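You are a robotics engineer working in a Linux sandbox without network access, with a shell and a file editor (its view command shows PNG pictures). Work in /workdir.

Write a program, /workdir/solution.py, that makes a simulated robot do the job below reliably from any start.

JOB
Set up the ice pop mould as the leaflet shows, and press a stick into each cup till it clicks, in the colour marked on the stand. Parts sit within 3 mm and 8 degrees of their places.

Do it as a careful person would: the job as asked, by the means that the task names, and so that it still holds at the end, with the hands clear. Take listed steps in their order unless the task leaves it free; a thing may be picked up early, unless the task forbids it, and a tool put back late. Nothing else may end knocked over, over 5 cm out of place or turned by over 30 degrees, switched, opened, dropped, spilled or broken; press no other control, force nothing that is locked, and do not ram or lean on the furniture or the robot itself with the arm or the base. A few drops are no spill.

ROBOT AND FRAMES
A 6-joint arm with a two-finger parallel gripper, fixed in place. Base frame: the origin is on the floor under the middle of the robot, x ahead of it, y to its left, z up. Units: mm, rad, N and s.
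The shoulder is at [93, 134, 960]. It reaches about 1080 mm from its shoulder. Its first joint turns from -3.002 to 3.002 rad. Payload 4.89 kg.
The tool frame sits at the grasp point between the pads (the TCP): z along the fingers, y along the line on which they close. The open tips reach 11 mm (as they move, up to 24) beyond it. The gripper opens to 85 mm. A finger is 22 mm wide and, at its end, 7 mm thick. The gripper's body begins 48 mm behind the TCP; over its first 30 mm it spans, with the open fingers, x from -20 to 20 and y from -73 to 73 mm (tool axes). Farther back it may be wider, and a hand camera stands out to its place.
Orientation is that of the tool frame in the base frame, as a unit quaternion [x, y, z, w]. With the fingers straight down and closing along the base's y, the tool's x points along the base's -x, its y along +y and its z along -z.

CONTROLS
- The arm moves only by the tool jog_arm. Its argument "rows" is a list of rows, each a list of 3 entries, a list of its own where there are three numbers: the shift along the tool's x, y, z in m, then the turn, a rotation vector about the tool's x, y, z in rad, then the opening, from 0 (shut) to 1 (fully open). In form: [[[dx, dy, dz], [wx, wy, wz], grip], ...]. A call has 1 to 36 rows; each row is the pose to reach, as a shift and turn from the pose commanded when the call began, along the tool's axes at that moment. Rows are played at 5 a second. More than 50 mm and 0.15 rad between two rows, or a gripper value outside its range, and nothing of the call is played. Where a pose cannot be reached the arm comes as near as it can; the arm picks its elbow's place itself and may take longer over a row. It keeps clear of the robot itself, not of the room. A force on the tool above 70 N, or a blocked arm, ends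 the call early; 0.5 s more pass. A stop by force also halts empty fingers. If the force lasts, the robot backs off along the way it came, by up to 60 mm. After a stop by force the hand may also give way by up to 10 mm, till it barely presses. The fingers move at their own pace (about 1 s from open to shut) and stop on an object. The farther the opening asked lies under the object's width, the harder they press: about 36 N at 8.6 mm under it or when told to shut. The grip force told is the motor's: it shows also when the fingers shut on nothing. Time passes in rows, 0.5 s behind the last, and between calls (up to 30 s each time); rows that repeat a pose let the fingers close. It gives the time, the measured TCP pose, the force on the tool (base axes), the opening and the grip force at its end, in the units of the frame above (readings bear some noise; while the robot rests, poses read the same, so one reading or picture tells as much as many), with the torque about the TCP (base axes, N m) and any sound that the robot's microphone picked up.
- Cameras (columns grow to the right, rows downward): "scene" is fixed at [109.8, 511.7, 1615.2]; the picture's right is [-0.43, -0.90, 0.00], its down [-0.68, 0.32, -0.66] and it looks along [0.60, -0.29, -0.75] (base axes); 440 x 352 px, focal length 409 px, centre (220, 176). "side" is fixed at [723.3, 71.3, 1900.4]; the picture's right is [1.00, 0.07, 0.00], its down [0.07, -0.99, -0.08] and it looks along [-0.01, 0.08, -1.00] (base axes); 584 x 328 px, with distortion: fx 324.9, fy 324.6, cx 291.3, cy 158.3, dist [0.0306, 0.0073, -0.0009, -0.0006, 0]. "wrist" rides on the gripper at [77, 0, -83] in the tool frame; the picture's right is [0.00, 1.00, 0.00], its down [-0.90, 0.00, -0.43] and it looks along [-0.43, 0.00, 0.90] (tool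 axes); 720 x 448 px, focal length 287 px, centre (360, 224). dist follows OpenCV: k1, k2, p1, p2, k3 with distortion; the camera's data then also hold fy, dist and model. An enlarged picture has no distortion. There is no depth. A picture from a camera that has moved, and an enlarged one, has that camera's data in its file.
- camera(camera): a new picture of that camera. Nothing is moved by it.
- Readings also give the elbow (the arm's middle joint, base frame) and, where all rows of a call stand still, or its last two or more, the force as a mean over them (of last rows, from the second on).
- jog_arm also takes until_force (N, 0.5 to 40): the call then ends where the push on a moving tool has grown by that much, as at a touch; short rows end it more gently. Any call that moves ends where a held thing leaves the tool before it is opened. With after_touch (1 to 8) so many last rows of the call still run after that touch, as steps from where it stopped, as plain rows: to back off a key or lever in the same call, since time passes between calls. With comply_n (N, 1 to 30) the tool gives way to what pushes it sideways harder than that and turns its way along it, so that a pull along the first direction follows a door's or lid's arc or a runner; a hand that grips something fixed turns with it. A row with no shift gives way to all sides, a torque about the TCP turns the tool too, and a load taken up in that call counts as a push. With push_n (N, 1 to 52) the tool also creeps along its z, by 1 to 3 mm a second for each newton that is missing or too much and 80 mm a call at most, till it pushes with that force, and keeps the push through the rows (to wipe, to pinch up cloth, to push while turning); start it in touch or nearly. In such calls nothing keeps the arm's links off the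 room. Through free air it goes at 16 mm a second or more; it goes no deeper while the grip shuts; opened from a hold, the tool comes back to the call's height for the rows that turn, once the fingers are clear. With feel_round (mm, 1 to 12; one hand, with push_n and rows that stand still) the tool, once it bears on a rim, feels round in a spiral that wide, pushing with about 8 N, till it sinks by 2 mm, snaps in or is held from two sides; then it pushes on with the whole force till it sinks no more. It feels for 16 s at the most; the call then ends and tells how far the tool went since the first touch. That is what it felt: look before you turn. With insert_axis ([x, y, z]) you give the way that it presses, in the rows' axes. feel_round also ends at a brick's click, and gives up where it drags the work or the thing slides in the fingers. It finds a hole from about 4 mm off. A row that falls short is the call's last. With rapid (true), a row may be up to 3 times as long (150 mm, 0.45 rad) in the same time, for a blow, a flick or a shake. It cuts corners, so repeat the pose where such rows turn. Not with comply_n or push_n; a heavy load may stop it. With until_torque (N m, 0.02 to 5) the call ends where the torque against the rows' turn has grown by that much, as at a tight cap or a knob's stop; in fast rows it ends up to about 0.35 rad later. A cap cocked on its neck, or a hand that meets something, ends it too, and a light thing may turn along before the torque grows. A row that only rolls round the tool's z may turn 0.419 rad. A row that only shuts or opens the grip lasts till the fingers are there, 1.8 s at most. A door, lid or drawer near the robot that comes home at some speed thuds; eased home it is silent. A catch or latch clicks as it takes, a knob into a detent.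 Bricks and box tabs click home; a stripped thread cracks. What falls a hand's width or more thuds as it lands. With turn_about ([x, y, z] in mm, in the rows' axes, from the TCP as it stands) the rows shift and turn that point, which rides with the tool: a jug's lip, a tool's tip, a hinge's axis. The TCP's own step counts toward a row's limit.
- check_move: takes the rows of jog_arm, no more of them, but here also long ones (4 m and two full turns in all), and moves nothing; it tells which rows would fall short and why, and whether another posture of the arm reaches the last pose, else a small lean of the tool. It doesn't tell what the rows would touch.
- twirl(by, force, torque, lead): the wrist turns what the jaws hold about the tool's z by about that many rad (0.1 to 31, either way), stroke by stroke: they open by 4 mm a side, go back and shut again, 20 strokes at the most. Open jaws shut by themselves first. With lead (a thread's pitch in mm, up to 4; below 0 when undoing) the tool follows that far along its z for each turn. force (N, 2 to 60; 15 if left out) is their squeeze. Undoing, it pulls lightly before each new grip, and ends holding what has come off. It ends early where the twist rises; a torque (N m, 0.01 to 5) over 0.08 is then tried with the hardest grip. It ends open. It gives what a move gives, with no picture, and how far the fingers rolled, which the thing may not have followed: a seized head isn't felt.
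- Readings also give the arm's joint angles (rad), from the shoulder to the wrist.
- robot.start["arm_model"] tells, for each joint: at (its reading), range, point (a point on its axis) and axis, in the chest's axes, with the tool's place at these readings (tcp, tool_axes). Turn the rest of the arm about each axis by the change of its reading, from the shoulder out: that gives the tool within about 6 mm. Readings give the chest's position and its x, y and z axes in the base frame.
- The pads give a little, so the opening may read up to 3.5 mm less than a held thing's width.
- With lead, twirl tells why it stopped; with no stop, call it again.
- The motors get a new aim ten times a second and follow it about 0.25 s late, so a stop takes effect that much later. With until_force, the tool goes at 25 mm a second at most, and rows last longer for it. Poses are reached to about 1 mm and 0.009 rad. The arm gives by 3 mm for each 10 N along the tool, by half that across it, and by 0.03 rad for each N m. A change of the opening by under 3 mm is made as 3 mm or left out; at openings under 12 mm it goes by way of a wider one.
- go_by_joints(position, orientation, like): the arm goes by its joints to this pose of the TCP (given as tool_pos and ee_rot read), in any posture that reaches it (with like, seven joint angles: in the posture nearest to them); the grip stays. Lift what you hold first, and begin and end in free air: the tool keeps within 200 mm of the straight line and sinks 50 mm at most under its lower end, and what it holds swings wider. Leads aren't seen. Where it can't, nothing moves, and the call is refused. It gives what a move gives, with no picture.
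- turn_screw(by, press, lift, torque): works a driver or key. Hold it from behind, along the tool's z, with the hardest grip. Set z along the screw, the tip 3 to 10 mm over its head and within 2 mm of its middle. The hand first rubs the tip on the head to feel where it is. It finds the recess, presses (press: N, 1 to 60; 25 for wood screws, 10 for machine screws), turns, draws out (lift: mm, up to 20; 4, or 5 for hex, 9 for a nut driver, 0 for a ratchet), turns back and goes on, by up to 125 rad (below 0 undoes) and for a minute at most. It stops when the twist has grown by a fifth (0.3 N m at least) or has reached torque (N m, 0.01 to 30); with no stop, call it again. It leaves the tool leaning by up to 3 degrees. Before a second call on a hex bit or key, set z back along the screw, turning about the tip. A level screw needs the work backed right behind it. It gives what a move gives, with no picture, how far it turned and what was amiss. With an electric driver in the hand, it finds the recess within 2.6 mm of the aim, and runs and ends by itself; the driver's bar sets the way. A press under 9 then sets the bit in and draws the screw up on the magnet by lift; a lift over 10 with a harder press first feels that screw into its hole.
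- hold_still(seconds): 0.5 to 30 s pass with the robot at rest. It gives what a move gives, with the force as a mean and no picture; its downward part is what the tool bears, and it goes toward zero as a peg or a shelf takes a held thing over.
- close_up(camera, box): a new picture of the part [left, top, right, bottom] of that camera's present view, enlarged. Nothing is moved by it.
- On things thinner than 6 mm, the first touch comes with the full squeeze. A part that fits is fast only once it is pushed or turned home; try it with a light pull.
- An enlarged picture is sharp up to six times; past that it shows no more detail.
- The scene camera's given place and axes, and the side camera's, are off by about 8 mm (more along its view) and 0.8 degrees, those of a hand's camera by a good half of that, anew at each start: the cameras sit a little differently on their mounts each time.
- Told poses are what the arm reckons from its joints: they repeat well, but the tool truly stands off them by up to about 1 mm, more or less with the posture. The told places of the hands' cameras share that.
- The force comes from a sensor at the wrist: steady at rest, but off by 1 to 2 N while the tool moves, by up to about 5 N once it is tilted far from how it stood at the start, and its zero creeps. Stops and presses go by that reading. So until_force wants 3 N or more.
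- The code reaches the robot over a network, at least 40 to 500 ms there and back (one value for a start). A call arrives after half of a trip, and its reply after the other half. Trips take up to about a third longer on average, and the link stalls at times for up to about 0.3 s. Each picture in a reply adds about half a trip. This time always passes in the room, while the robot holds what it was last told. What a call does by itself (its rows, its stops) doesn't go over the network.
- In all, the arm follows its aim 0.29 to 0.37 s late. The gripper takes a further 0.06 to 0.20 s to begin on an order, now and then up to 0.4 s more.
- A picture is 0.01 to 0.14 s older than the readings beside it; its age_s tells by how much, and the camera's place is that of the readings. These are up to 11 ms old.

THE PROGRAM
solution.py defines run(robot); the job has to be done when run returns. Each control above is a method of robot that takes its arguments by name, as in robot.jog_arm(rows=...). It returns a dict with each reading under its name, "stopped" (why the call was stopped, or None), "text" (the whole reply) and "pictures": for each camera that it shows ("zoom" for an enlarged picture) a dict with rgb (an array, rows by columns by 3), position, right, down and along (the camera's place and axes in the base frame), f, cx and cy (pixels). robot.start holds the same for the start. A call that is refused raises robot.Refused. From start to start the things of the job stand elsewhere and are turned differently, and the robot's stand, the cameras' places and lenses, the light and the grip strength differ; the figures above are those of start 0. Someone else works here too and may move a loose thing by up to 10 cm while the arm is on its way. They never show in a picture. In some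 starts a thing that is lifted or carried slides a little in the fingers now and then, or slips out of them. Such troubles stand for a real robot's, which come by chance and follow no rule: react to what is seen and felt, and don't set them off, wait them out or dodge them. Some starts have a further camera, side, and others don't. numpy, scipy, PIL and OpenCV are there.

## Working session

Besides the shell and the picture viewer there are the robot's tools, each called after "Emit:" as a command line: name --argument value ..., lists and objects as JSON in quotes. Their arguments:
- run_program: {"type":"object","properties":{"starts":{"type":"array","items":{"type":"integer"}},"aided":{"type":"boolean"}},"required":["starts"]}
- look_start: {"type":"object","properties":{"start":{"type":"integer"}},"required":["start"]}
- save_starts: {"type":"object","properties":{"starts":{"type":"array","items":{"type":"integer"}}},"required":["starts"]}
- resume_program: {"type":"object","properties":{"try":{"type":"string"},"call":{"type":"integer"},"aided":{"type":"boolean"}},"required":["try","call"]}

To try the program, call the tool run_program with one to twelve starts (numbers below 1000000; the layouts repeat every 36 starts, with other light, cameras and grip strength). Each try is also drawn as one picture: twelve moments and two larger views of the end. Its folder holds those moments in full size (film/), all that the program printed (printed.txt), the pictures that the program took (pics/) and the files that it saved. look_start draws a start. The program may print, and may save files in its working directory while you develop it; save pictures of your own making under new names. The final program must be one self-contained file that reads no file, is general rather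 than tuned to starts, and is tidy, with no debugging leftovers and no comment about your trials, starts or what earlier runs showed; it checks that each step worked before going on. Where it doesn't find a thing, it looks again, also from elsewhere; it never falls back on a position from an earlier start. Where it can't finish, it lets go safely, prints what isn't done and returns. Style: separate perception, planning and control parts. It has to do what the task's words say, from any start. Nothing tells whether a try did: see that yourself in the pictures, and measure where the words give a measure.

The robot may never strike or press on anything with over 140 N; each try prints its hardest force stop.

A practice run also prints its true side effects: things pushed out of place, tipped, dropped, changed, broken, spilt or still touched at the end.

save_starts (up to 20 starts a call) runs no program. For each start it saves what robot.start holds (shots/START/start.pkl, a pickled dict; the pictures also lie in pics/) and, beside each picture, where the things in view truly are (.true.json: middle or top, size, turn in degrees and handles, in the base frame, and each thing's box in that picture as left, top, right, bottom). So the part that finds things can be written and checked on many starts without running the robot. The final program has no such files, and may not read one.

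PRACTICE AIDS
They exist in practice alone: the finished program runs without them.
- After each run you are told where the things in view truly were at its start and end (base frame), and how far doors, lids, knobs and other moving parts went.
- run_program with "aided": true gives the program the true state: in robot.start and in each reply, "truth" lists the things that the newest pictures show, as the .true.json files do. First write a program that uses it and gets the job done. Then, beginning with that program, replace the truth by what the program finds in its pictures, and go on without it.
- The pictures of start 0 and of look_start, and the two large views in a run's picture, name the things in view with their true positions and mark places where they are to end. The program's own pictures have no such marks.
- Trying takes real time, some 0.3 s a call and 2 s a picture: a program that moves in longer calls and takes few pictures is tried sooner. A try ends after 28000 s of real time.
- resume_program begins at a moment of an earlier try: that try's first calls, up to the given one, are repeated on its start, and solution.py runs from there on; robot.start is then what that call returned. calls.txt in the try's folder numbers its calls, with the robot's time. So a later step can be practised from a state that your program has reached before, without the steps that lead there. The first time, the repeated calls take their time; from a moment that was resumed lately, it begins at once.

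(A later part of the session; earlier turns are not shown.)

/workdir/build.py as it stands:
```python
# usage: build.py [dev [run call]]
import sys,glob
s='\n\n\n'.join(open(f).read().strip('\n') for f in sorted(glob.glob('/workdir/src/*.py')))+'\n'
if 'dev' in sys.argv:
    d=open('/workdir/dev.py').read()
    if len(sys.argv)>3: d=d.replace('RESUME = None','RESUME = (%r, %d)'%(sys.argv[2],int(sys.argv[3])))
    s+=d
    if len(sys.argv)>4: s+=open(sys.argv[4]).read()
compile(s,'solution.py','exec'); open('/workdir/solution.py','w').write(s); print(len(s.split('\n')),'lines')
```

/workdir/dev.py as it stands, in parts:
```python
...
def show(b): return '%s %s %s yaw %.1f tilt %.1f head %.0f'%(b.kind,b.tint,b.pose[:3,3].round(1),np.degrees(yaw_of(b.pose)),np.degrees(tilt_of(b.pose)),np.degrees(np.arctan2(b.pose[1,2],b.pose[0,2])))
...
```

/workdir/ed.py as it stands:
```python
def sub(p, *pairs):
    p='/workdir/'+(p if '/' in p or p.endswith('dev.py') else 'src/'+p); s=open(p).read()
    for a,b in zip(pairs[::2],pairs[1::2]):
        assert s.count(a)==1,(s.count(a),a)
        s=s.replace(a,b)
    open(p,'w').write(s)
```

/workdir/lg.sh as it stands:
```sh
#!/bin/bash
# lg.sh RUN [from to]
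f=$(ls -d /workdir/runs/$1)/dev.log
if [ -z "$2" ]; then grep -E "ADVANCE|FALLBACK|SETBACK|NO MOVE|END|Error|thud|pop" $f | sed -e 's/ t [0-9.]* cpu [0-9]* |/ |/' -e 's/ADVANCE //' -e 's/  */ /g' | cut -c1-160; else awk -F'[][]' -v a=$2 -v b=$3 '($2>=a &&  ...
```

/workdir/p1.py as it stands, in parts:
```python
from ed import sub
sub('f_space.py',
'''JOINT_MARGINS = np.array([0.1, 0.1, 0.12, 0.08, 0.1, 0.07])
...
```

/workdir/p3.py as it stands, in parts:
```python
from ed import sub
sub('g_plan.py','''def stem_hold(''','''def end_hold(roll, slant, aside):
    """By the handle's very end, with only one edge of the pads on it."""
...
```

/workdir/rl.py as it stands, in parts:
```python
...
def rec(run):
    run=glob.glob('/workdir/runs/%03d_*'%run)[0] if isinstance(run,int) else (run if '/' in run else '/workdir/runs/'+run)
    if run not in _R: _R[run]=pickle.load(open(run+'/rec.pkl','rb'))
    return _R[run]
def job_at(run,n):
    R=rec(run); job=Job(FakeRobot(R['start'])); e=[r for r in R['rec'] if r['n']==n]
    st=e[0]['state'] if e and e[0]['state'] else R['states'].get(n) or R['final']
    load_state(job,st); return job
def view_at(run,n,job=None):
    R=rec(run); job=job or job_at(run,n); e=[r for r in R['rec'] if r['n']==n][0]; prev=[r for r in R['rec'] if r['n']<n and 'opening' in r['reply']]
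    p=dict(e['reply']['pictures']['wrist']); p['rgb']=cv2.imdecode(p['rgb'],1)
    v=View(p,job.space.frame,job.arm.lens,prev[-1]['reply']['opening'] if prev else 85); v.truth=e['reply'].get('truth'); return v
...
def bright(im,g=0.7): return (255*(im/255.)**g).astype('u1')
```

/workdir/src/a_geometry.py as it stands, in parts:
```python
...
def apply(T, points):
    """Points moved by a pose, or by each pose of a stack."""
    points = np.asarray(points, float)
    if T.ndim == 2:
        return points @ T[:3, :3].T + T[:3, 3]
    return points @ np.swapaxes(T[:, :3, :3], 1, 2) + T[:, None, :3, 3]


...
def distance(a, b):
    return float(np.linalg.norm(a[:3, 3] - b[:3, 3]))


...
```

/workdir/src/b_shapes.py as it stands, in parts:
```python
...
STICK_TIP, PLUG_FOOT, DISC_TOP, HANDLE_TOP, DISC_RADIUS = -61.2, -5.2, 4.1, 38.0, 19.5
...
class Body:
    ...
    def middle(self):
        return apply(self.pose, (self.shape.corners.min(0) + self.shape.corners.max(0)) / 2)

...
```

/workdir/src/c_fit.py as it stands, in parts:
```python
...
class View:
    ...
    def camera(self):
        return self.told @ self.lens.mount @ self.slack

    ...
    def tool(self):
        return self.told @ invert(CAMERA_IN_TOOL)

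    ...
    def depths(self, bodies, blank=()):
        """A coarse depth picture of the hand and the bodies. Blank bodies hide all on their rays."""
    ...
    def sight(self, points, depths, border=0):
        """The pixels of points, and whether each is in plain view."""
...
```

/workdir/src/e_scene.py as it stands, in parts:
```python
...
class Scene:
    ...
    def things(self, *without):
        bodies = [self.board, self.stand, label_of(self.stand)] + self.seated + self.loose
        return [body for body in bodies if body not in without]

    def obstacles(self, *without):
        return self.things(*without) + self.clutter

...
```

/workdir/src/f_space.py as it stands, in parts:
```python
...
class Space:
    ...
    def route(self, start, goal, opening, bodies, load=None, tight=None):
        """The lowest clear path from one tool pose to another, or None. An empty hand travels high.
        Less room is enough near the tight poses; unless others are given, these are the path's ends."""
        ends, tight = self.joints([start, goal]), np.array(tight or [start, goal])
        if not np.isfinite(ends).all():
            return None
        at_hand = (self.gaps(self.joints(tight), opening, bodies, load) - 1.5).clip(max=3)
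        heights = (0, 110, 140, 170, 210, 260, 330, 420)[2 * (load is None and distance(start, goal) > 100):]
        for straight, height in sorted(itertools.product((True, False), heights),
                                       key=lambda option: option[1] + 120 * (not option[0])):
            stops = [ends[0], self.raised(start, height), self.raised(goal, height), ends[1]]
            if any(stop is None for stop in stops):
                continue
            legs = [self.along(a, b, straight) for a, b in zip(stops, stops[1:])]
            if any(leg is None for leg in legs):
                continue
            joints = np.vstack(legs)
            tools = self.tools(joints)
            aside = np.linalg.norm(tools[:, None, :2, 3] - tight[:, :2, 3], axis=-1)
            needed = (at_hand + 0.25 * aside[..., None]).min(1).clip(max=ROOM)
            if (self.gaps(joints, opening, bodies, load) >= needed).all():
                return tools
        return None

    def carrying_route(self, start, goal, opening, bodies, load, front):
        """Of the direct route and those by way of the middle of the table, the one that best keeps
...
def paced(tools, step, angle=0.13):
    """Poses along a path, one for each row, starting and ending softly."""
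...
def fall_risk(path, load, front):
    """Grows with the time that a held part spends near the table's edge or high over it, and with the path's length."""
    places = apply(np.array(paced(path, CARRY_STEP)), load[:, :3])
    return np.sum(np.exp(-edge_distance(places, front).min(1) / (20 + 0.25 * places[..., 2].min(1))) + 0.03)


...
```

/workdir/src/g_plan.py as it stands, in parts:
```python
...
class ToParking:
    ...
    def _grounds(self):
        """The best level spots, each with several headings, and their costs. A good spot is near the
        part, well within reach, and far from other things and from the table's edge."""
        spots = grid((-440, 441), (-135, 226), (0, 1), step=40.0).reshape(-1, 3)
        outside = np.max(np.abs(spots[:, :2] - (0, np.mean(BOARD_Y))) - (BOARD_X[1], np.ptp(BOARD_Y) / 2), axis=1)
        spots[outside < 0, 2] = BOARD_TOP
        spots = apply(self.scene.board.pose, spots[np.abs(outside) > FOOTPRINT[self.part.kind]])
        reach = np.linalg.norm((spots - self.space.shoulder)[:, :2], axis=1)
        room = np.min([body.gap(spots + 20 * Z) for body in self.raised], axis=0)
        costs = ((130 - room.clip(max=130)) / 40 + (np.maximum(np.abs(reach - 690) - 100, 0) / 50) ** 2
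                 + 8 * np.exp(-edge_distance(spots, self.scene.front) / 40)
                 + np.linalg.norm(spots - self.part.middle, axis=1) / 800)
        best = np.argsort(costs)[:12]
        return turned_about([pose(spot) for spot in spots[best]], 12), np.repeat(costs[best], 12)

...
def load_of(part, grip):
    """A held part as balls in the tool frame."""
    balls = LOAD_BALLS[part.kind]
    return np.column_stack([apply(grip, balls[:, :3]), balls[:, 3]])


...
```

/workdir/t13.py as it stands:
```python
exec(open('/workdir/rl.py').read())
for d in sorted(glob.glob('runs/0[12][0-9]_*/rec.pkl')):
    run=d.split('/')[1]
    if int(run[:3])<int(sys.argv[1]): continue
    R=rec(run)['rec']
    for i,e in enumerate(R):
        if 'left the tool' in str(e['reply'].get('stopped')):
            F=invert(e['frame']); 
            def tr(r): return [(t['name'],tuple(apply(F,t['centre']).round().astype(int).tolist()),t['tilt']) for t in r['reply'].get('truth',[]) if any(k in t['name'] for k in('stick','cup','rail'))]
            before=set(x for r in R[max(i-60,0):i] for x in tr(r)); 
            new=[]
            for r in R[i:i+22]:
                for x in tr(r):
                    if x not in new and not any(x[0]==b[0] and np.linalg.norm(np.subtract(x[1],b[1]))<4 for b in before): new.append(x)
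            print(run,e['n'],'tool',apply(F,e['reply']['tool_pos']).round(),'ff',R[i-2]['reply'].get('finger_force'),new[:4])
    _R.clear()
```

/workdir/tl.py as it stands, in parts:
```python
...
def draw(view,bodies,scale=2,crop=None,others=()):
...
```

```bash
cd /workdir && python3 - <<'E'
from ed import sub
sub('g_plan.py','''((130 - room.clip(max=130)) / 40 + (np''','''((90 - room.clip(max=90)) / 25 + (np''','''axis=1) / 800)''','''axis=1) / 400)''')
E
(OMP_NUM_THREADS=1 python3 t_plan.py 10  > /tmp/p1.txt 2>&1 & OMP_NUM_THREADS=1 python3 t_plan.py  14 > /tmp/p2.txt 2>&1; wait); cat /tmp/p1.txt /tmp/p2.txt
cat > t20.py <<'E'
exec(open('/workdir/rl.py').read())
import matplotlib
E
cat > t20.py <<'E'
exec(open('/workdir/rl.py').read())
run=sys.argv[1]; R=rec(run); cams=[r for r in R['rec'] if r['name']=='camera' and r['state'] and r['state']['held'] is not None]
for a,b in zip(cams,cams[1:]):
    if b['n']-a['n']>3: continue
    job=job_at(run,a['n']); v=view_at(run,a['n'],job); w=view_at(run,b['n'],job); h=job.hand
    if distance(v.tool,w.tool)<60: continue
    load=load_of(h.held,h.grip); way=(v.tool,w.tool,v.opening,job.scene.obstacles(h.held),load); f=job.scene.front
    p=job.space.route(*way); t=time.process_time(); q=job.space.carrying_route(*way,f); t=time.process_time()-t
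    if p is None: print('none'); continue
    d=lambda p:'risk %.2f rows %d z %.0f y %.0f'%(fall_risk(p,load,f),len(paced(p,30)),p[:,2,3].max(),p[:,1,3].max())
    print(a['n'],h.held.kind,v.tool[:3,3].round(),w.tool[:3,3].round(),'|',d(p),'|',d(q),'%.1fs'%t)
E
OMP_NUM_THREADS=1 python3 t20.py 024_start19;  OMP_NUM_THREADS=1 python3 t20.py 024_start13
```

```text
== 10 22 73s cups 6 sr>P 0.6+2.2 s120 l13/13 [117 181]->[-80 185] | sg>P 2.8+2.6 s105 l15/2 stem [ 288 -115]->[-80 185] | sr>P 2.9+2.5 s112 l29/6 stem [358 -72]->[-80 185] | sg>P 3.5+2.4 s90 l30/17 stem [336 -11]->[-80 185]
== 14 25 93s cups 6 sg>Pearly 7.8+4.7 s78 l30/29 disc [368   3]->[-440  145] | rb>P 6.5+3.0 s41 l41/40 [225 102]->[-225  102] | sr>P 3.0+6.1 s53 l52/55 [239  -8]->[-400   25] | sr>P 2.6+3.0 s105 l15/2 stem [ 342 -104]->[-400   25] | sy>P 2.0+2.5 s120 l10/13 [  62 -128]->[-400   65] | sg>P 2.6+2.7 s105 l15/2 stem [ 205 -114]->[-400   25]
34 stick [208. 159.  89.] [-449.   54.   99.] | risk 0.88 rows 28 z 140 y 159 | risk 0.76 rows 25 z 119 y 159 1.2s
50 rail [-225.  101.   80.] [  0.  32. 128.] | risk 0.71 rows 15 z 170 y 101 | risk 0.48 rows 13 z 140 y 130 0.9s
66 rail [191. 104.  78.] [-260.  103.   77.] | risk 0.78 rows 22 z 140 y 104 | risk 0.57 rows 19 z 78 y 173 1.1s
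82 rail [-225.  102.   85.] [ -1. -31. 133.] | risk 1.03 rows 15 z 170 y 102 | risk 0.74 rows 13 z 160 y 102 1.1s
98 cup [-152.  -10.  144.] [-56.  33. 203.] | risk 0.41 rows 8 z 210 y 33 | risk 0.38 rows 8 z 234 y 40 0.9s
115 cup [ -81. -113.  136.] [ -0.  33. 203.] | risk 2.47 rows 14 z 260 y 33 | risk 1.58 rows 12 z 241 y 40 1.4s
131 cup [-301.  -10.  144.] [ 55.  32. 202.] | risk 1.46 rows 20 z 260 y 32 | risk 0.93 rows 23 z 260 y 130 1.5s
147 cup [-401.  -55.  136.] [-56. -31. 204.] | risk 2.63 rows 20 z 260 y -31 | risk 0.92 rows 18 z 210 y 40 1.4s
163 cup [-233. -135.  135.] [  0. -31. 204.] | risk 4.72 rows 17 z 260 y -31 | risk 1.47 rows 15 z 240 y 40 1.4s
179 cup [-308. -155.   73.] [ 43. -26. 202.] | risk 8.17 rows 25 z 260 y -26 | risk 2.26 rows 28 z 210 y 40 1.0s
218 stick [-453.   43.   67.] [-50.  23. 215.] | risk 1.22 rows 25 z 215 y 43 | risk 1.06 rows 27 z 215 y 130 1.3s
246 stick [ 114. -105.   72.] [-453.  -75.   77.] | risk 5.42 rows 26 z 140 y -75 | risk 3.14 rows 37 z 170 y 145 1.6s
262 stick [-459.  -88.   65.] [  4.  19. 218.] | risk 4.85 rows 31 z 260 y 19 | risk 1.51 rows 37 z 260 y 130 1.4s
293 stick [332.  21. 182.] [ 56.  29. 213.] | risk 1.10 rows 16 z 260 y 29 | risk 0.71 rows 16 z 214 y 41 0.8s
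356 stick [ 155. -131.   64.] [-54. -48. 218.] | risk 6.60 rows 27 z 218 y -48 | risk 4.33 rows 34 z 218 y 40 1.2s
388 stick [ 53. -93.  72.] [-453.    5.   73.] | risk 12.61 rows 35 z 210 y 5 | risk 6.77 rows 38 z 210 y 164 1.8s
404 stick [-458.   -6.   65.] [  5. -48. 218.] | risk 3.86 rows 31 z 260 y -6 | risk 2.36 rows 46 z 260 y 130 1.0s
435 stick [ 346. -125.   83.] [-428.  -31.   84.] | risk 15.42 rows 40 z 260 y -31 | risk 6.66 rows 45 z 210 y 130 0.8s
451 stick [-454.  -86.   66.] [ 61. -47. 217.] | risk 6.33 rows 31 z 260 y -47 | risk 2.35 rows 41 z 260 y 130 1.4s
33 rail [-226.  101.   80.] [  0.  32. 128.] | risk 0.71 rows 15 z 170 y 101 | risk 0.49 rows 13 z 140 y 130 0.8s
122 cup [-204.  194.  135.] [-55.  32. 204.] | risk 0.46 rows 13 z 210 y 194 | risk 0.45 rows 13 z 210 y 194 0.8s
138 cup [-155. -119.  135.] [  1.  32. 203.] | risk 3.07 rows 16 z 260 y 32 | risk 1.13 rows 19 z 260 y 40 1.1s
154 cup [-302.   35.  144.] [ 57.  32. 204.] | risk 1.19 rows 20 z 260 y 35 | risk 0.89 rows 22 z 260 y 130 1.1s
192 stick [ 267. -170.   88.] [ -5. 245.  93.] | risk 7.75 rows 27 z 210 y 245 | risk 6.95 rows 27 z 193 y 245 1.3s
208 stick [-64. 211.  68.] [-46.  15. 212.] | risk 0.88 rows 24 z 212 y 211 | risk 0.88 rows 24 z 212 y 211 0.4s
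241 stick [144.   3. 176.] [  2.  31. 208.] | risk 1.31 rows 17 z 260 y 31 | risk 0.84 rows 20 z 210 y 130 1.1s
259 stick [241. -76. 183.] [ 57.  31. 216.] | risk 0.97 rows 10 z 216 y 31 | risk 0.73 rows 13 z 216 y 45 0.7s
```

```bash
cd /workdir && python3 - <<'E'
from ed import sub
sub('f_space.py','(0, 110, 140, 170, 210, 260, 330, 420)','(0, 110, 140, 170, 200, 228, 260, 330, 420)')
E
python3 build.py dev
```

```text
2402 lines
```

Emit:
run_program --starts '[36,37,39,45,52,53,54,56,57,58,59,60]' --aided true

```text
start 36: the program ran to its end; ended at 1073 s after 405 calls; force stops 0; side effects: none; picture: runs/025_start36/film.png
truly, at the start (base frame, mm): blue rail middle [655.0, 464.0, 766.0], turned -45.0 degrees; blue rail middle [973.0, 146.0, 766.0], turned -45.0 degrees; mould cup middle [529.0, 569.0, 781.0], turned -155.0 degrees; mould cup middle [441.0, 391.0, 781.0], turned -31.0 degrees; mould cup middle [542.0, 260.0, 781.0], turned 57.0 degrees; mould cup middle [514.0, 332.0, 781.0], turned 67.0 degrees; mould cup middle [564.0, 405.0, 790.0], turned 180.0 degrees; mould cup middle [629.0, 194.0, 781.0], turned 18.0 degrees; red pop stick middle [1008.0, -37.0, 758.0], turned 29.0 degrees; yellow pop stick middle [785.0, 22.0, 763.0], turned -101.0 degrees; green pop stick middle [955.0, 12.0, 802.0], turned -128.0 degrees; red pop stick middle [969.0, -92.0, 763.0], turned -71.0 degrees; yellow pop stick middle [884.0, 127.0, 804.0], turned -45.0 degrees; green pop stick middle [898.0, 64.0, 799.0], turned 147.0 degrees; mould stand middle [742.0, 233.0, 794.0], turned -45.0 degrees; mould board middle [767.0, 258.0, 775.0], turned -45.0 degrees
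truly, at the end (base frame, mm): blue rail middle [765.0, 256.0, 828.0], turned -45.0 degrees; blue rail middle [720.0, 211.0, 828.0], turned -45.0 degrees; mould cup middle [759.0, 171.0, 804.0], turned -162.0 degrees; mould cup middle [719.0, 211.0, 804.0], turned -54.0 degrees; mould cup middle [681.0, 250.0, 804.0], turned 46.0 degrees; mould cup middle [804.0, 216.0, 804.0], turned 89.0 degrees; mould cup middle [765.0, 255.0, 804.0], turned 149.0 degrees; mould cup middle [726.0, 296.0, 804.0], turned -7.0 degrees; red pop stick middle [682.0, 250.0, 833.0], turned 135.0 degrees; yellow pop stick middle [719.0, 211.0, 834.0], turned -45.0 degrees; green pop stick middle [759.0, 170.0, 833.0], turned -45.0 degrees; red pop stick middle [726.0, 296.0, 833.0], turned -45.0 degrees; yellow pop stick middle [765.0, 255.0, 834.0], turned -45.0 degrees; green pop stick middle [804.0, 216.0, 834.0], turned 135.0 degrees; mould board middle [767.0, 258.0, 775.0], turned -45.0 degrees; mould stand middle [743.0, 233.0, 794.0], turned -45.0 degrees
front middle cup: the move was cut short
The mould is set up.

start 37: the program ran to its end; ended at 961 s after 380 calls; force stops 0; side effects: none; picture: runs/025_start37/film.png
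truly, at the start (base frame, mm): blue rail middle [655.0, 393.0, 766.0], turned -45.0 degrees; blue rail middle [973.0, 75.0, 766.0], turned -45.0 degrees; mould cup middle [511.0, 315.0, 790.0], turned -99.0 degrees; mould cup middle [482.0, 228.0, 781.0], turned 173.0 degrees; mould cup middle [850.0, 217.0, 790.0], turned -9.0 degrees; mould cup middle [478.0, 407.0, 781.0], turned -141.0 degrees; mould cup middle [600.0, 336.0, 790.0], turned -166.0 degrees; mould cup middle [772.0, 277.0, 790.0], turned 118.0 degrees; red pop stick middle [949.0, 198.0, 763.0], turned 7.0 degrees; yellow pop stick middle [737.0, -7.0, 762.0], turned -133.0 degrees; green pop stick middle [893.0, -132.0, 763.0], turned 144.0 degrees; red pop stick middle [960.0, -70.0, 799.0], turned -100.0 degrees; yellow pop stick middle [783.0, -60.0, 763.0], turned -103.0 degrees; green pop stick middle [1038.0, 127.0, 764.0], turned 0.0 degrees; mould stand middle [742.0, 163.0, 794.0], turned -45.0 degrees
truly, at the end (base frame, mm): blue rail middle [766.0, 185.0, 828.0], turned -45.0 degrees; blue rail middle [720.0, 141.0, 828.0], turned 135.0 degrees; mould cup middle [681.0, 181.0, 804.0], turned -118.0 degrees; mould cup middle [759.0, 102.0, 804.0], turned 145.0 degrees; mould cup middle [806.0, 146.0, 804.0], turned 2.0 degrees; mould cup middle [720.0, 141.0, 804.0], turned -157.0 degrees; mould cup middle [766.0, 185.0, 804.0], turned -161.0 degrees; mould cup middle [726.0, 225.0, 804.0], turned 116.0 degrees; red pop stick middle [679.0, 182.0, 834.0], turned 136.0 degrees; yellow pop stick middle [720.0, 141.0, 833.0], turned -45.0 degrees; green pop stick middle [806.0, 146.0, 833.0], turned -45.0 degrees; red pop stick middle [727.0, 224.0, 833.0], turned -45.0 degrees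; yellow pop stick middle [766.0, 185.0, 834.0], turned -45.0 degrees; green pop stick middle [760.0, 101.0, 833.0], turned 135.0 degrees; mould stand middle [743.0, 163.0, 794.0], turned -45.0 degrees; orange t-shirt middle [522.0, 707.0, 777.0], its own corners (two of the hem, then the upper outer ends) [[465.0, 651.0, 742.0], [509.0, 711.0, 741.0], [622.0, 675.0, 741.0], [425.0, 727.0, 741.0]], the middle of its top edge [590.0, 757.0, 745.0], 19% lying open
The mould is set up.

start 39: the program ran to its end; ended at 1100 s after 423 calls; force stops 0; side effects: none; picture: runs/025_start39/film.png
truly, at the start (base frame, mm): blue rail middle [619.0, 429.0, 766.0], turned -45.0 degrees; blue rail middle [938.0, 110.0, 766.0], turned -45.0 degrees; mould cup middle [368.0, 368.0, 781.0], turned 88.0 degrees; mould cup middle [528.0, 371.0, 790.0], turned 146.0 degrees; mould cup middle [555.0, 178.0, 781.0], turned -77.0 degrees; mould cup middle [423.0, 437.0, 781.0], turned -144.0 degrees; mould cup middle [495.0, 533.0, 781.0], turned 53.0 degrees; mould cup middle [684.0, 506.0, 781.0], turned -164.0 degrees; red pop stick middle [1007.0, -36.0, 763.0], turned -139.0 degrees; yellow pop stick middle [644.0, 75.0, 763.0], turned -19.0 degrees; green pop stick middle [888.0, -118.0, 763.0], turned -54.0 degrees; red pop stick middle [938.0, -88.0, 762.0], turned 161.0 degrees; yellow pop stick middle [748.0, 7.0, 763.0], turned -16.0 degrees; green pop stick middle [838.0, -54.0, 763.0], turned 141.0 degrees
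truly, at the end (base frame, mm): blue rail middle [730.0, 220.0, 828.0], turned -45.0 degrees; blue rail middle [684.0, 176.0, 828.0], turned -45.0 degrees; mould cup middle [644.0, 215.0, 804.0], turned 62.0 degrees; mould cup middle [691.0, 260.0, 804.0], turned 116.0 degrees; mould cup middle [730.0, 220.0, 804.0], turned -51.0 degrees; mould cup middle [769.0, 181.0, 804.0], turned 99.0 degrees; mould cup middle [683.0, 176.0, 804.0], turned 41.0 degrees; mould cup middle [724.0, 136.0, 804.0], turned 147.0 degrees; red pop stick middle [645.0, 215.0, 833.0], turned -46.0 degrees; yellow pop stick middle [731.0, 220.0, 834.0], turned -46.0 degrees; green pop stick middle [769.0, 181.0, 833.0], turned 135.0 degrees; red pop stick middle [691.0, 260.0, 834.0], turned -46.0 degrees; yellow pop stick middle [684.0, 175.0, 834.0], turned -45.0 degrees; green pop stick middle [724.0, 136.0, 835.0], turned -47.0 degrees; mould stand middle [707.0, 198.0, 794.0], turned -45.0 degrees
The mould is set up.

start 45: the program ran to its end; ended at 1509 s after 485 calls; force stops 0; side effects: none; picture: runs/025_start45/film.png
truly, at the start (base frame, mm): blue rail middle [725.0, 252.0, 766.0], turned -45.0 degrees; blue rail middle [1044.0, -66.0, 766.0], turned -45.0 degrees; mould cup middle [523.0, 183.0, 781.0], turned -130.0 degrees; mould cup middle [592.0, 337.0, 781.0], turned -176.0 degrees; mould cup middle [590.0, 59.0, 781.0], turned -135.0 degrees; mould cup middle [612.0, 181.0, 790.0], turned -69.0 degrees; mould cup middle [474.0, 253.0, 781.0], turned 159.0 degrees; mould cup middle [872.0, 195.0, 781.0], turned -58.0 degrees; red pop stick middle [1058.0, -219.0, 763.0], turned -28.0 degrees; yellow pop stick middle [862.0, -189.0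, 762.0], turned 3.0 degrees; green pop stick middle [1056.0, 29.0, 763.0], turned 144.0 degrees; red pop stick middle [979.0, -314.0, 763.0], turned -11.0 degrees; yellow pop stick middle [729.0, -71.0, 763.0], turned -44.0 degrees; green pop stick middle [898.0, -236.0, 763.0], turned 75.0 degrees; mould stand middle [813.0, 21.0, 794.0], turned -45.0 degrees; mould board middle [838.0, 46.0, 775.0], turned -45.0 degrees
truly, at the end (base frame, mm): blue rail middle [835.0, 44.0, 828.0], turned -45.0 degrees; blue rail middle [791.0, -1.0, 828.0], turned -45.0 degrees; mould cup middle [792.0, -2.0, 804.0], turned -102.0 degrees; mould cup middle [751.0, 38.0, 804.0], turned 129.0 degrees; mould cup middle [795.0, 84.0, 804.0], turned 175.0 degrees; mould cup middle [836.0, 45.0, 804.0], turned -47.0 degrees; mould cup middle [830.0, -42.0, 804.0], turned 113.0 degrees; mould cup middle [874.0, 5.0, 804.0], turned -149.0 degrees; red pop stick middle [1058.0, -219.0, 763.0], turned -28.0 degrees; yellow pop stick middle [791.0, -1.0, 834.0], turned -45.0 degrees; green pop stick middle [874.0, 6.0, 834.0], turned 135.0 degrees; red pop stick middle [796.0, 84.0, 834.0], turned 136.0 degrees; yellow pop stick middle [836.0, 45.0, 834.0], turned -45.0 degrees; green pop stick middle [830.0, -41.0, 833.0], turned 136.0 degrees; mould board middle [838.0, 46.0, 775.0], turned -45.0 degrees; mould stand middle [813.0, 21.0, 794.0], turned -45.0 degrees
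back left stick: the move was cut short
front left stick: no way is found to bring a part there
Not done: front left stick.

start 52: the program ran to its end; ended at 1119 s after 441 calls; force stops 0; side effects: none; picture: runs/025_start52/film.png
truly, at the start (base frame, mm): blue rail middle [655.0, 323.0, 766.0], turned -45.0 degrees; blue rail middle [973.0, 4.0, 766.0], turned -45.0 degrees; mould cup middle [456.0, 265.0, 781.0], turned -145.0 degrees; mould cup middle [588.0, 282.0, 790.0], turned 127.0 degrees; mould cup middle [742.0, 343.0, 781.0], turned -157.0 degrees; mould cup middle [487.0, 192.0, 756.0], turned -44.0 degrees; mould cup middle [479.0, 364.0, 781.0], turned 15.0 degrees; mould cup middle [513.0, 122.0, 781.0], turned 171.0 degrees; red pop stick middle [930.0, -60.0, 804.0], turned -45.0 degrees; yellow pop stick middle [776.0, -125.0, 763.0], turned 53.0 degrees; green pop stick middle [1033.0, -175.0, 763.0], turned 8.0 degrees; red pop stick middle [890.0, -212.0, 763.0], turned 88.0 degrees; yellow pop stick middle [621.0, 20.0, 763.0], turned 145.0 degrees; green pop stick middle [1056.0, -132.0, 762.0], turned -24.0 degrees
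truly, at the end (base frame, mm): blue rail middle [765.0, 114.0, 828.0], turned -45.0 degrees; blue rail middle [720.0, 69.0, 828.0], turned 135.0 degrees; mould cup middle [805.0, 75.0, 804.0], turned 99.0 degrees; mould cup middle [726.0, 154.0, 804.0], turned 132.0 degrees; mould cup middle [766.0, 113.0, 804.0], turned -135.0 degrees; mould cup middle [760.0, 29.0, 804.0], turned -112.0 degrees; mould cup middle [681.0, 109.0, 804.0], turned -73.0 degrees; mould cup middle [721.0, 68.0, 804.0], turned 136.0 degrees; red pop stick middle [727.0, 153.0, 834.0], turned -44.0 degrees; yellow pop stick middle [721.0, 68.0, 834.0], turned -45.0 degrees; green pop stick middle [805.0, 75.0, 835.0], turned -45.0 degrees; red pop stick middle [681.0, 110.0, 834.0], turned 135.0 degrees; yellow pop stick middle [767.0, 112.0, 834.0], turned -45.0 degrees; green pop stick middle [759.0, 29.0, 835.0], turned 135.0 degrees; mould board middle [767.0, 117.0, 775.0], turned -45.0 degrees; mould stand middle [743.0, 92.0, 794.0], turned -45.0 degrees
back right stick: a stick did not come up
The mould is set up.

start 53: the program ran to its end; ended at 876 s after 357 calls; force stops 0; side effects: none; picture: runs/025_start53/film.png
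truly, at the start (base frame, mm): blue rail middle [655.0, 464.0, 766.0], turned -45.0 degrees; blue rail middle [973.0, 146.0, 766.0], turned -45.0 degrees; mould cup middle [499.0, 308.0, 781.0], turned -109.0 degrees; mould cup middle [521.0, 542.0, 781.0], turned 34.0 degrees; mould cup middle [915.0, 287.0, 781.0], turned -139.0 degrees; mould cup middle [422.0, 467.0, 781.0], turned 62.0 degrees; mould cup middle [453.0, 361.0, 781.0], turned 112.0 degrees; mould cup middle [584.0, 191.0, 781.0], turned 147.0 degrees; red pop stick middle [975.0, 37.0, 804.0], turned -102.0 degrees; yellow pop stick middle [835.0, 78.0, 804.0], turned -45.0 degrees; green pop stick middle [863.0, -90.0, 763.0], turned 56.0 degrees; red pop stick middle [999.0, -43.0, 763.0], turned -48.0 degrees; yellow pop stick middle [884.0, 127.0, 804.0], turned -45.0 degrees; green pop stick middle [821.0, -10.0, 763.0], turned -114.0 degrees; mould stand middle [742.0, 233.0, 794.0], turned -45.0 degrees; mould board middle [767.0, 258.0, 775.0], turned -45.0 degrees
truly, at the end (base frame, mm): blue rail middle [765.0, 256.0, 828.0], turned -45.0 degrees; blue rail middle [720.0, 211.0, 828.0], turned -45.0 degrees; mould cup middle [765.0, 257.0, 804.0], turned -82.0 degrees; mould cup middle [681.0, 252.0, 804.0], turned -7.0 degrees; mould cup middle [759.0, 170.0, 804.0], turned -96.0 degrees; mould cup middle [720.0, 211.0, 804.0], turned 37.0 degrees; mould cup middle [804.0, 217.0, 804.0], turned 64.0 degrees; mould cup middle [726.0, 296.0, 804.0], turned -179.0 degrees; red pop stick middle [726.0, 296.0, 833.0], turned -44.0 degrees; yellow pop stick middle [721.0, 210.0, 834.0], turned -44.0 degrees; green pop stick middle [760.0, 170.0, 833.0], turned -45.0 degrees; red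 pop stick middle [680.0, 252.0, 834.0], turned 136.0 degrees; yellow pop stick middle [765.0, 257.0, 834.0], turned -44.0 degrees; green pop stick middle [803.0, 217.0, 835.0], turned 134.0 degrees; folded orange t-shirt middle [252.0, 693.0, 771.0], turned -44.0 degrees; folded orange t-shirt middle [248.0, 694.0, 750.0], turned -46.0 degrees
The mould is set up.

start 54: the program ran to its end; ended at 999 s after 391 calls; force stops 0; side effects: none; picture: runs/025_start54/film.png
truly, at the start (base frame, mm): blue rail middle [655.0, 464.0, 766.0], turned -45.0 degrees; blue rail middle [973.0, 146.0, 766.0], turned -45.0 degrees; mould cup middle [504.0, 540.0, 781.0], turned -159.0 degrees; mould cup middle [399.0, 399.0, 781.0], turned -15.0 degrees; mould cup middle [858.0, 273.0, 790.0], turned 12.0 degrees; mould cup middle [453.0, 493.0, 781.0], turned -161.0 degrees; mould cup middle [496.0, 425.0, 790.0], turned 71.0 degrees; mould cup middle [604.0, 327.0, 790.0], turned -128.0 degrees; red pop stick middle [904.0, 56.0, 799.0], turned 153.0 degrees; yellow pop stick middle [710.0, 102.0, 763.0], turned -63.0 degrees; green pop stick middle [967.0, 12.0, 804.0], turned -56.0 degrees; red pop stick middle [842.0, -61.0, 763.0], turned 76.0 degrees; yellow pop stick middle [776.0, 38.0, 762.0], turned -9.0 degrees; green pop stick middle [1052.0, -7.0, 762.0], turned -38.0 degrees; folded orange t-shirt middle [252.0, 693.0, 771.0], turned -44.0 degrees; folded orange t-shirt middle [248.0, 694.0, 750.0], turned -46.0 degrees
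truly, at the end (base frame, mm): blue rail middle [765.0, 256.0, 828.0], turned -45.0 degrees; blue rail middle [719.0, 210.0, 828.0], turned -45.0 degrees; mould cup middle [681.0, 249.0, 804.0], turned 85.0 degrees; mould cup middle [804.0, 216.0, 804.0], turned -78.0 degrees; mould cup middle [758.0, 171.0, 804.0], turned 44.0 degrees; mould cup middle [719.0, 209.0, 804.0], turned 134.0 degrees; mould cup middle [766.0, 256.0, 804.0], turned 95.0 degrees; mould cup middle [725.0, 295.0, 804.0], turned -151.0 degrees; red pop stick middle [726.0, 295.0, 834.0], turned 135.0 degrees; yellow pop stick middle [766.0, 255.0, 834.0], turned -45.0 degrees; green pop stick middle [804.0, 216.0, 834.0], turned -44.0 degrees; red pop stick middle [680.0, 249.0, 834.0], turned 135.0 degrees; yellow pop stick middle [719.0, 210.0, 833.0], turned 135.0 degrees; green pop stick middle [758.0, 170.0, 834.0], turned -45.0 degrees; folded orange t-shirt middle [252.0, 693.0, 771.0], turned -44.0 degrees; folded orange t-shirt middle [248.0, 694.0, 750.0], turned -46.0 degrees
The mould is set up.

start 56: the program ran to its end; ended at 919 s after 352 calls; force stops 0; side effects: none; picture: runs/025_start56/film.png
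truly, at the start (base frame, mm): blue rail middle [549.0, 358.0, 766.0], turned -45.0 degrees; blue rail middle [867.0, 40.0, 766.0], turned -45.0 degrees; mould cup middle [294.0, 306.0, 781.0], turned 20.0 degrees; mould cup middle [436.0, 266.0, 790.0], turned -45.0 degrees; mould cup middle [386.0, 180.0, 781.0], turned -158.0 degrees; mould cup middle [449.0, 340.0, 790.0], turned -23.0 degrees; mould cup middle [379.0, 397.0, 781.0], turned -13.0 degrees; mould cup middle [690.0, 304.0, 781.0], turned -23.0 degrees; red pop stick middle [952.0, 67.0, 763.0], turned 172.0 degrees; yellow pop stick middle [729.0, -27.0, 804.0], turned -45.0 degrees; green pop stick middle [967.0, -173.0, 763.0], turned 119.0 degrees; red pop stick middle [733.0, -152.0, 763.0], turned -61.0 degrees; yellow pop stick middle [659.0, -80.0, 763.0], turned -85.0 degrees; green pop stick middle [826.0, -174.0, 763.0], turned -146.0 degrees; mould stand middle [636.0, 127.0, 794.0], turned -45.0 degrees; mould board middle [661.0, 152.0, 775.0], turned -45.0 degrees
truly, at the end (base frame, mm): blue rail middle [659.0, 151.0, 828.0], turned -45.0 degrees; blue rail middle [614.0, 105.0, 828.0], turned 135.0 degrees; mould cup middle [575.0, 146.0, 804.0], turned -34.0 degrees; mould cup middle [660.0, 151.0, 804.0], turned -63.0 degrees; mould cup middle [615.0, 105.0, 804.0], turned 167.0 degrees; mould cup middle [654.0, 66.0, 804.0], turned -86.0 degrees; mould cup middle [700.0, 112.0, 804.0], turned -85.0 degrees; mould cup middle [620.0, 191.0, 804.0], turned -38.0 degrees; red pop stick middle [574.0, 146.0, 834.0], turned -45.0 degrees; yellow pop stick middle [660.0, 150.0, 834.0], turned -44.0 degrees; green pop stick middle [654.0, 66.0, 833.0], turned -45.0 degrees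; red pop stick middle [619.0, 192.0, 834.0], turned 135.0 degrees; yellow pop stick middle [616.0, 105.0, 834.0], turned -45.0 degrees; green pop stick middle [700.0, 111.0, 833.0], turned -45.0 degrees
The mould is set up.

start 57: the program ran to its end; ended at 1302 s after 479 calls; force stops 0; side effects: none; picture: runs/025_start57/film.png
truly, at the start (base frame, mm): blue rail middle [619.0, 429.0, 766.0], turned -45.0 degrees; blue rail middle [938.0, 110.0, 766.0], turned -45.0 degrees; mould cup middle [445.0, 507.0, 781.0], turned -26.0 degrees; mould cup middle [480.0, 442.0, 790.0], turned -142.0 degrees; mould cup middle [506.0, 225.0, 781.0], turned 153.0 degrees; mould cup middle [381.0, 395.0, 781.0], turned 73.0 degrees; mould cup middle [501.0, 353.0, 790.0], turned 115.0 degrees; mould cup middle [820.0, 315.0, 781.0], turned 42.0 degrees; red pop stick middle [1010.0, -20.0, 763.0], turned 26.0 degrees; yellow pop stick middle [760.0, -3.0, 763.0], turned 101.0 degrees; green pop stick middle [888.0, -140.0, 763.0], turned -65.0 degrees; red pop stick middle [955.0, 233.0, 763.0], turned 91.0 degrees; yellow pop stick middle [632.0, 86.0, 763.0], turned -129.0 degrees; green pop stick middle [816.0, -62.0, 763.0], turned 100.0 degrees; mould stand middle [707.0, 198.0, 794.0], turned -45.0 degrees; mould board middle [732.0, 223.0, 775.0], turned -45.0 degrees
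truly, at the end (base frame, mm): blue rail middle [729.0, 220.0, 828.0], turned -45.0 degrees; blue rail middle [684.0, 176.0, 828.0], turned 135.0 degrees; mould cup middle [684.0, 175.0, 804.0], turned -46.0 degrees; mould cup middle [769.0, 180.0, 804.0], turned 135.0 degrees; mould cup middle [689.0, 260.0, 804.0], turned 176.0 degrees; mould cup middle [644.0, 215.0, 804.0], turned -3.0 degrees; mould cup middle [729.0, 221.0, 804.0], turned 67.0 degrees; mould cup middle [722.0, 137.0, 804.0], turned 44.0 degrees; red pop stick middle [643.0, 215.0, 834.0], turned 135.0 degrees; yellow pop stick middle [685.0, 174.0, 834.0], turned -45.0 degrees; green pop stick middle [768.0, 180.0, 834.0], turned 136.0 degrees; red pop stick middle [689.0, 260.0, 833.0], turned -45.0 degrees; yellow pop stick middle [730.0, 220.0, 833.0], turned -45.0 degrees; green pop stick middle [723.0, 136.0, 833.0], turned -45.0 degrees; mould board middle [732.0, 223.0, 775.0], turned -45.0 degrees; mould stand middle [707.0, 198.0, 794.0], turned -45.0 degrees
front right cup: the move was cut short
The mould is set up.

start 58: the program ran to its end; ended at 1047 s after 407 calls; force stops 0; side effects: none; picture: runs/025_start58/film.png
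truly, at the start (base frame, mm): blue rail middle [655.0, 464.0, 766.0], turned -45.0 degrees; blue rail middle [973.0, 146.0, 766.0], turned -45.0 degrees; mould cup middle [462.0, 354.0, 781.0], turned 73.0 degrees; mould cup middle [502.0, 557.0, 781.0], turned -55.0 degrees; mould cup middle [568.0, 326.0, 790.0], turned -51.0 degrees; mould cup middle [602.0, 410.0, 790.0], turned 82.0 degrees; mould cup middle [434.0, 484.0, 781.0], turned -38.0 degrees; mould cup middle [604.0, 219.0, 781.0], turned 77.0 degrees; red pop stick middle [985.0, 225.0, 763.0], turned -68.0 degrees; yellow pop stick middle [642.0, 166.0, 763.0], turned -29.0 degrees; green pop stick middle [1057.0, 157.0, 763.0], turned -53.0 degrees; red pop stick middle [976.0, 36.0, 804.0], turned -45.0 degrees; yellow pop stick middle [884.0, 127.0, 804.0], turned -45.0 degrees; green pop stick middle [832.0, 8.0, 763.0], turned 143.0 degrees; mould stand middle [742.0, 233.0, 794.0], turned -45.0 degrees
truly, at the end (base frame, mm): blue rail middle [764.0, 256.0, 828.0], turned -45.0 degrees; blue rail middle [720.0, 210.0, 828.0], turned -45.0 degrees; mould cup middle [721.0, 210.0, 804.0], turned 28.0 degrees; mould cup middle [759.0, 172.0, 804.0], turned -94.0 degrees; mould cup middle [725.0, 295.0, 804.0], turned -58.0 degrees; mould cup middle [764.0, 256.0, 804.0], turned 59.0 degrees; mould cup middle [681.0, 250.0, 804.0], turned -96.0 degrees; mould cup middle [803.0, 216.0, 804.0], turned 169.0 degrees; red pop stick middle [681.0, 250.0, 834.0], turned 135.0 degrees; yellow pop stick middle [721.0, 210.0, 834.0], turned -45.0 degrees; green pop stick middle [759.0, 172.0, 834.0], turned 135.0 degrees; red pop stick middle [725.0, 295.0, 833.0], turned -45.0 degrees; yellow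 pop stick middle [765.0, 255.0, 834.0], turned -45.0 degrees; green pop stick middle [804.0, 215.0, 835.0], turned -45.0 degrees; mould board middle [767.0, 258.0, 775.0], turned -45.0 degrees; mould stand middle [742.0, 233.0, 794.0], turned -45.0 degrees
front right stick: the move was cut short
The mould is set up.

start 59: the program ran to its end; ended at 1025 s after 422 calls; force stops 0; side effects: none; picture: runs/025_start59/film.png
truly, at the start (base frame, mm): blue rail middle [725.0, 393.0, 766.0], turned -45.0 degrees; blue rail middle [1044.0, 75.0, 766.0], turned -45.0 degrees; mould cup middle [574.0, 372.0, 790.0], turned 74.0 degrees; mould cup middle [523.0, 447.0, 781.0], turned 69.0 degrees; mould cup middle [610.0, 183.0, 781.0], turned -88.0 degrees; mould cup middle [523.0, 258.0, 781.0], turned -126.0 degrees; mould cup middle [605.0, 294.0, 790.0], turned -150.0 degrees; mould cup middle [801.0, 427.0, 781.0], turned -12.0 degrees; red pop stick middle [890.0, -94.0, 763.0], turned 106.0 degrees; yellow pop stick middle [863.0, -34.0, 762.0], turned -34.0 degrees; green pop stick middle [1023.0, 197.0, 763.0], turned -59.0 degrees; red pop stick middle [1088.0, 126.0, 763.0], turned 122.0 degrees; yellow pop stick middle [955.0, 57.0, 804.0], turned -45.0 degrees; green pop stick middle [947.0, -157.0, 763.0], turned -84.0 degrees; mould stand middle [813.0, 163.0, 794.0], turned -45.0 degrees; mould board middle [838.0, 188.0, 775.0], turned -45.0 degrees
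truly, at the end (base frame, mm): blue rail middle [836.0, 185.0, 828.0], turned -45.0 degrees; blue rail middle [790.0, 140.0, 828.0], turned -45.0 degrees; mould cup middle [751.0, 179.0, 804.0], turned 44.0 degrees; mould cup middle [790.0, 140.0, 804.0], turned 138.0 degrees; mould cup middle [835.0, 184.0, 804.0], turned -38.0 degrees; mould cup middle [875.0, 144.0, 804.0], turned -153.0 degrees; mould cup middle [796.0, 223.0, 804.0], turned 168.0 degrees; mould cup middle [830.0, 99.0, 804.0], turned -27.0 degrees; red pop stick middle [795.0, 224.0, 835.0], turned 135.0 degrees; yellow pop stick middle [791.0, 139.0, 833.0], turned -46.0 degrees; green pop stick middle [830.0, 99.0, 834.0], turned -45.0 degrees; red pop stick middle [751.0, 180.0, 833.0], turned 135.0 degrees; yellow pop stick middle [835.0, 184.0, 834.0], turned -45.0 degrees; green pop stick middle [875.0, 144.0, 835.0], turned 135.0 degrees; orange t-shirt middle [593.0, 707.0, 777.0], its own corners (two of the hem, then the upper outer ends) [[536.0, 651.0, 742.0], [580.0, 711.0, 741.0], [693.0, 676.0, 741.0], [496.0, 728.0, 741.0]], the middle of its top edge [661.0, 757.0, 745.0], 19% lying open
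The mould is set up.

start 60: the program ran to its end; ended at 955 s after 392 calls; force stops 0; side effects: none; picture: runs/025_start60/film.png
truly, at the start (base frame, mm): blue rail middle [725.0, 323.0, 766.0], turned -45.0 degrees; blue rail middle [1044.0, 4.0, 766.0], turned -45.0 degrees; mould cup middle [490.0, 243.0, 781.0], turned -70.0 degrees; mould cup middle [532.0, 372.0, 781.0], turned 72.0 degrees; mould cup middle [913.0, 155.0, 790.0], turned 137.0 degrees; mould cup middle [566.0, 177.0, 781.0], turned -125.0 degrees; mould cup middle [607.0, 418.0, 781.0], turned -54.0 degrees; mould cup middle [711.0, 230.0, 790.0], turned -45.0 degrees; red pop stick middle [1095.0, 48.0, 763.0], turned -57.0 degrees; yellow pop stick middle [931.0, -37.0, 799.0], turned 61.0 degrees; green pop stick middle [1043.0, -208.0, 763.0], turned -126.0 degrees; red pop stick middle [977.0, -196.0, 763.0], turned -43.0 degrees; yellow pop stick middle [846.0, -132.0, 763.0], turned -142.0 degrees; green pop stick middle [952.0, -109.0, 804.0], turned -45.0 degrees; folded orange t-shirt middle [322.0, 552.0, 771.0], turned -44.0 degrees; folded orange t-shirt middle [319.0, 553.0, 750.0], turned -46.0 degrees
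truly, at the end (base frame, mm): blue rail middle [836.0, 115.0, 828.0], turned -45.0 degrees; blue rail middle [792.0, 69.0, 828.0], turned -45.0 degrees; mould cup middle [876.0, 76.0, 804.0], turned -21.0 degrees; mould cup middle [792.0, 69.0, 804.0], turned 41.0 degrees; mould cup middle [832.0, 30.0, 804.0], turned 50.0 degrees; mould cup middle [836.0, 115.0, 804.0], turned -158.0 degrees; mould cup middle [753.0, 109.0, 804.0], turned -109.0 degrees; mould cup middle [798.0, 154.0, 804.0], turned -66.0 degrees; red pop stick middle [798.0, 154.0, 833.0], turned 135.0 degrees; yellow pop stick middle [836.0, 115.0, 834.0], turned 135.0 degrees; green pop stick middle [832.0, 30.0, 834.0], turned 135.0 degrees; red pop stick middle [752.0, 109.0, 833.0], turned 135.0 degrees; yellow pop stick middle [792.0, 69.0, 833.0], turned 135.0 degrees; green pop stick middle [877.0, 76.0, 834.0], turned -45.0 degrees
The mould is set up.
```

```bash
cd /workdir; for s in 36 37 39 45 52 53 54 56 57 58 59 60; do echo "$s: $(grep -c ADVANCE runs/025_start$s/dev.log) moves, $(grep -c FALLBACK runs/025_start$s/dev.log) fallb, $(grep SETBACK runs/025_start$s/dev.log | sed 's/SETBACK //' | tr '\n' ';') $(grep END runs/025_start$s/dev.log)"; done; ./lg.sh 025_start52 | tail -16; OMP_NUM_THREADS=1 python3 t13.py 25; grep -A14 SURVEY runs/025_start45/dev.log | tail -4
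```

```text
36: 19 moves, 0 fallb, [131] the move was cut short; [405] END cpu 202
37: 19 moves, 0 fallb,  [380] END cpu 162
39: 22 moves, 0 fallb,  [423] END cpu 208
45: 24 moves, 0 fallb, [186] the move was cut short;[365] the stick lies otherwise than it seemed; [485] END cpu 446
52: 24 moves, 0 fallb, [229] a stick did not come up;[408] the stick lies otherwise than it seemed; [441] END cpu 228
53: 18 moves, 0 fallb,  [357] END cpu 157
54: 22 moves, 0 fallb, [315] the stick lies otherwise than it seemed; [391] END cpu 193
56: 17 moves, 1 fallb,  [352] END cpu 153
57: 26 moves, 0 fallb, [145] the move was cut short; [479] END cpu 223
58: 21 moves, 0 fallb, [331] the move was cut short;[374] the stick lies otherwise than it seemed; [407] END cpu 194
59: 24 moves, 0 fallb, [388] the stick lies otherwise than it seemed; [422] END cpu 190
60: 20 moves, 0 fallb,  [392] END cpu 156
[222] back right stick | stick green [386. 23.5 19.6] yaw 51.5 tilt 109.5 head 146 -> ToParking stem cost 3.0+2.5 w 9/24 slant 105 lean 29/2
[229] SETBACK a stick did not come up
[249] back right stick | stick green [404.7 24.6 20.1] yaw 154.1 tilt 107.9 head 155 -> ToParking stem cost 3.9+2.6 w 8/24 slant 98 lean 31/9
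[265] back right stick | stick green [-80. 184.9 18.4] yaw 173.5 tilt 106.9 head -180 -> ToSeat loosely cost 3.2+2.2 w 13/40 slant 60 lean 47/60
[281] back right stick | stick green [ 57.6 33.4 106.4] yaw -106.3 tilt 5.0 head 66 -> ToSeat in place cost 0.4+0.8 w 12/26 slant 0 lean 5/0
[291] front left stick | stick red [ 312.6 -102. 20.4] yaw -43.7 tilt 106.1 head 132 -> ToParking stem cost 2.7+2.5 w 5/24 slant 105 lean 14/2
[307] front left stick | stick red [-79.8 184.2 18. ] yaw -8.1 tilt 107.1 head -180 -> ToSeat loosely cost 3.5+1.8 w 13/40 slant 52 lean 55/52
[323] front left stick | stick red [-55.8 -31.1 105.8] yaw 73.9 tilt 1.6 head -136 -> ToSeat in place cost 0.3+0.7 w 12/26 slant 0 lean 2/0
[334] front middle stick | stick yellow [ 176. -119.7 20.8] yaw -82.9 tilt 107.3 head 98 -> ToParking cost 0.7+2.3 w 12/40 slant 112 lean 5/6
[350] front middle stick | stick yellow [-82.3 188.5 20.8] yaw -37.7 tilt 102.2 head -178 -> ToSeat cost 3.0+1.8 w 15/40 slant 45 lean 57/45
[368] front right stick | stick green [391.8 61.6 18.9] yaw 4.0 tilt 104.8 head -22 -> ToParking disc cost 5.5+2.9 w 4/18 slant 90 lean 47/17
[385] front right stick | stick green [-80.6 184.5 17.6] yaw 49.7 tilt 106.0 head -30 -> ToSeat loosely cost 5.7+2.3 w 24/40 slant 60 lean 46/60
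[405] front right stick | stick green [ 56.6 -31.1 105.8] yaw 118.9 tilt 1.9 head -149 -> ToSeat in place cost 0.3+0.7 w 12/26 slant 0 lean 2/0
[408] SETBACK the stick lies otherwise than it seemed
[408] front right stick | stick green [ 56.5 -30.7 105.3] yaw -156.5 tilt 0.8 head -9 -> ToSeat in place cost 0.3+0.6 w 12/26 slant 0 lean 1/0
[441] END cpu 228
025_start36 131 tool [-192.   88.  172.] ff 18.6 [('mould cup', (-229, 36, 51), 0)]
025_start45 186 tool [-313.   50.   88.] ff 25.5 [('red pop stick', (-239, 187, 25), 111), ('red pop stick', (-236, 182, 24), 110)]
025_start52 229 tool [401.   4.  84.] ff 0.0 [('green pop stick', (412, 17, 23), 104), ('green pop stick', (412, 22, 24), 107)]
025_start57 145 tool [ 27.  38. 238.] ff 16.6 [('mould cup', (21, 81, 51), 0)]
025_start58 331 tool [-223.  122.  127.] ff 41.3 [('green pop stick', (-327, 202, 25), 109), ('green pop stick', (-331, 192, 25), 110)]
[485] SURVEY 9 views; marks ['red', 'yellow', 'green'] seated 13 loose 1 board [-0.1  0.2] yaw -0.0
[485]       stick red [352.9   7.3  19.3] yaw -173.2 tilt 104.0 head 17
[485] NO MOVE
[485] END cpu 446
```

```bash
cd /workdir && cat > t21.py <<'E'
exec(open('/workdir/rl.py').read())
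run='025_start45'; R=rec(run); job=job_at(run,485); part=job.scene.loose[0]
print(show(part),apply(part.pose,[(0,0,STICK_TIP),(0,0,HANDLE_TOP)]),'shoulder',job.space.shoulder)
vs=[view_at(run,r['n'],job) for r in R['rec'] if r['name']=='camera' and r['n']>440]
vs=[v for v in vs if v.sight(part.middle[None],v.depths(()),30)[1][0]]
vs.sort(key=lambda v:np.linalg.norm(v.camera[:3,3]-part.middle))
cv2.imwrite('/tmp/a.png',bright(np.hstack([draw(v,[part],scale=3,crop=(part.middle,75),others=job.scene.things(part)) for v in vs[:5:2]])))
E
OMP_NUM_THREADS=1 python3 t21.py
```

```text
stick red [353.1   7.3  19.6] yaw -174 tilt 105.2 head 17 [[296.62  -9.81  35.63]
 [388.23  17.94   9.61]] shoulder [-517.02 -547.28  220.49]
```

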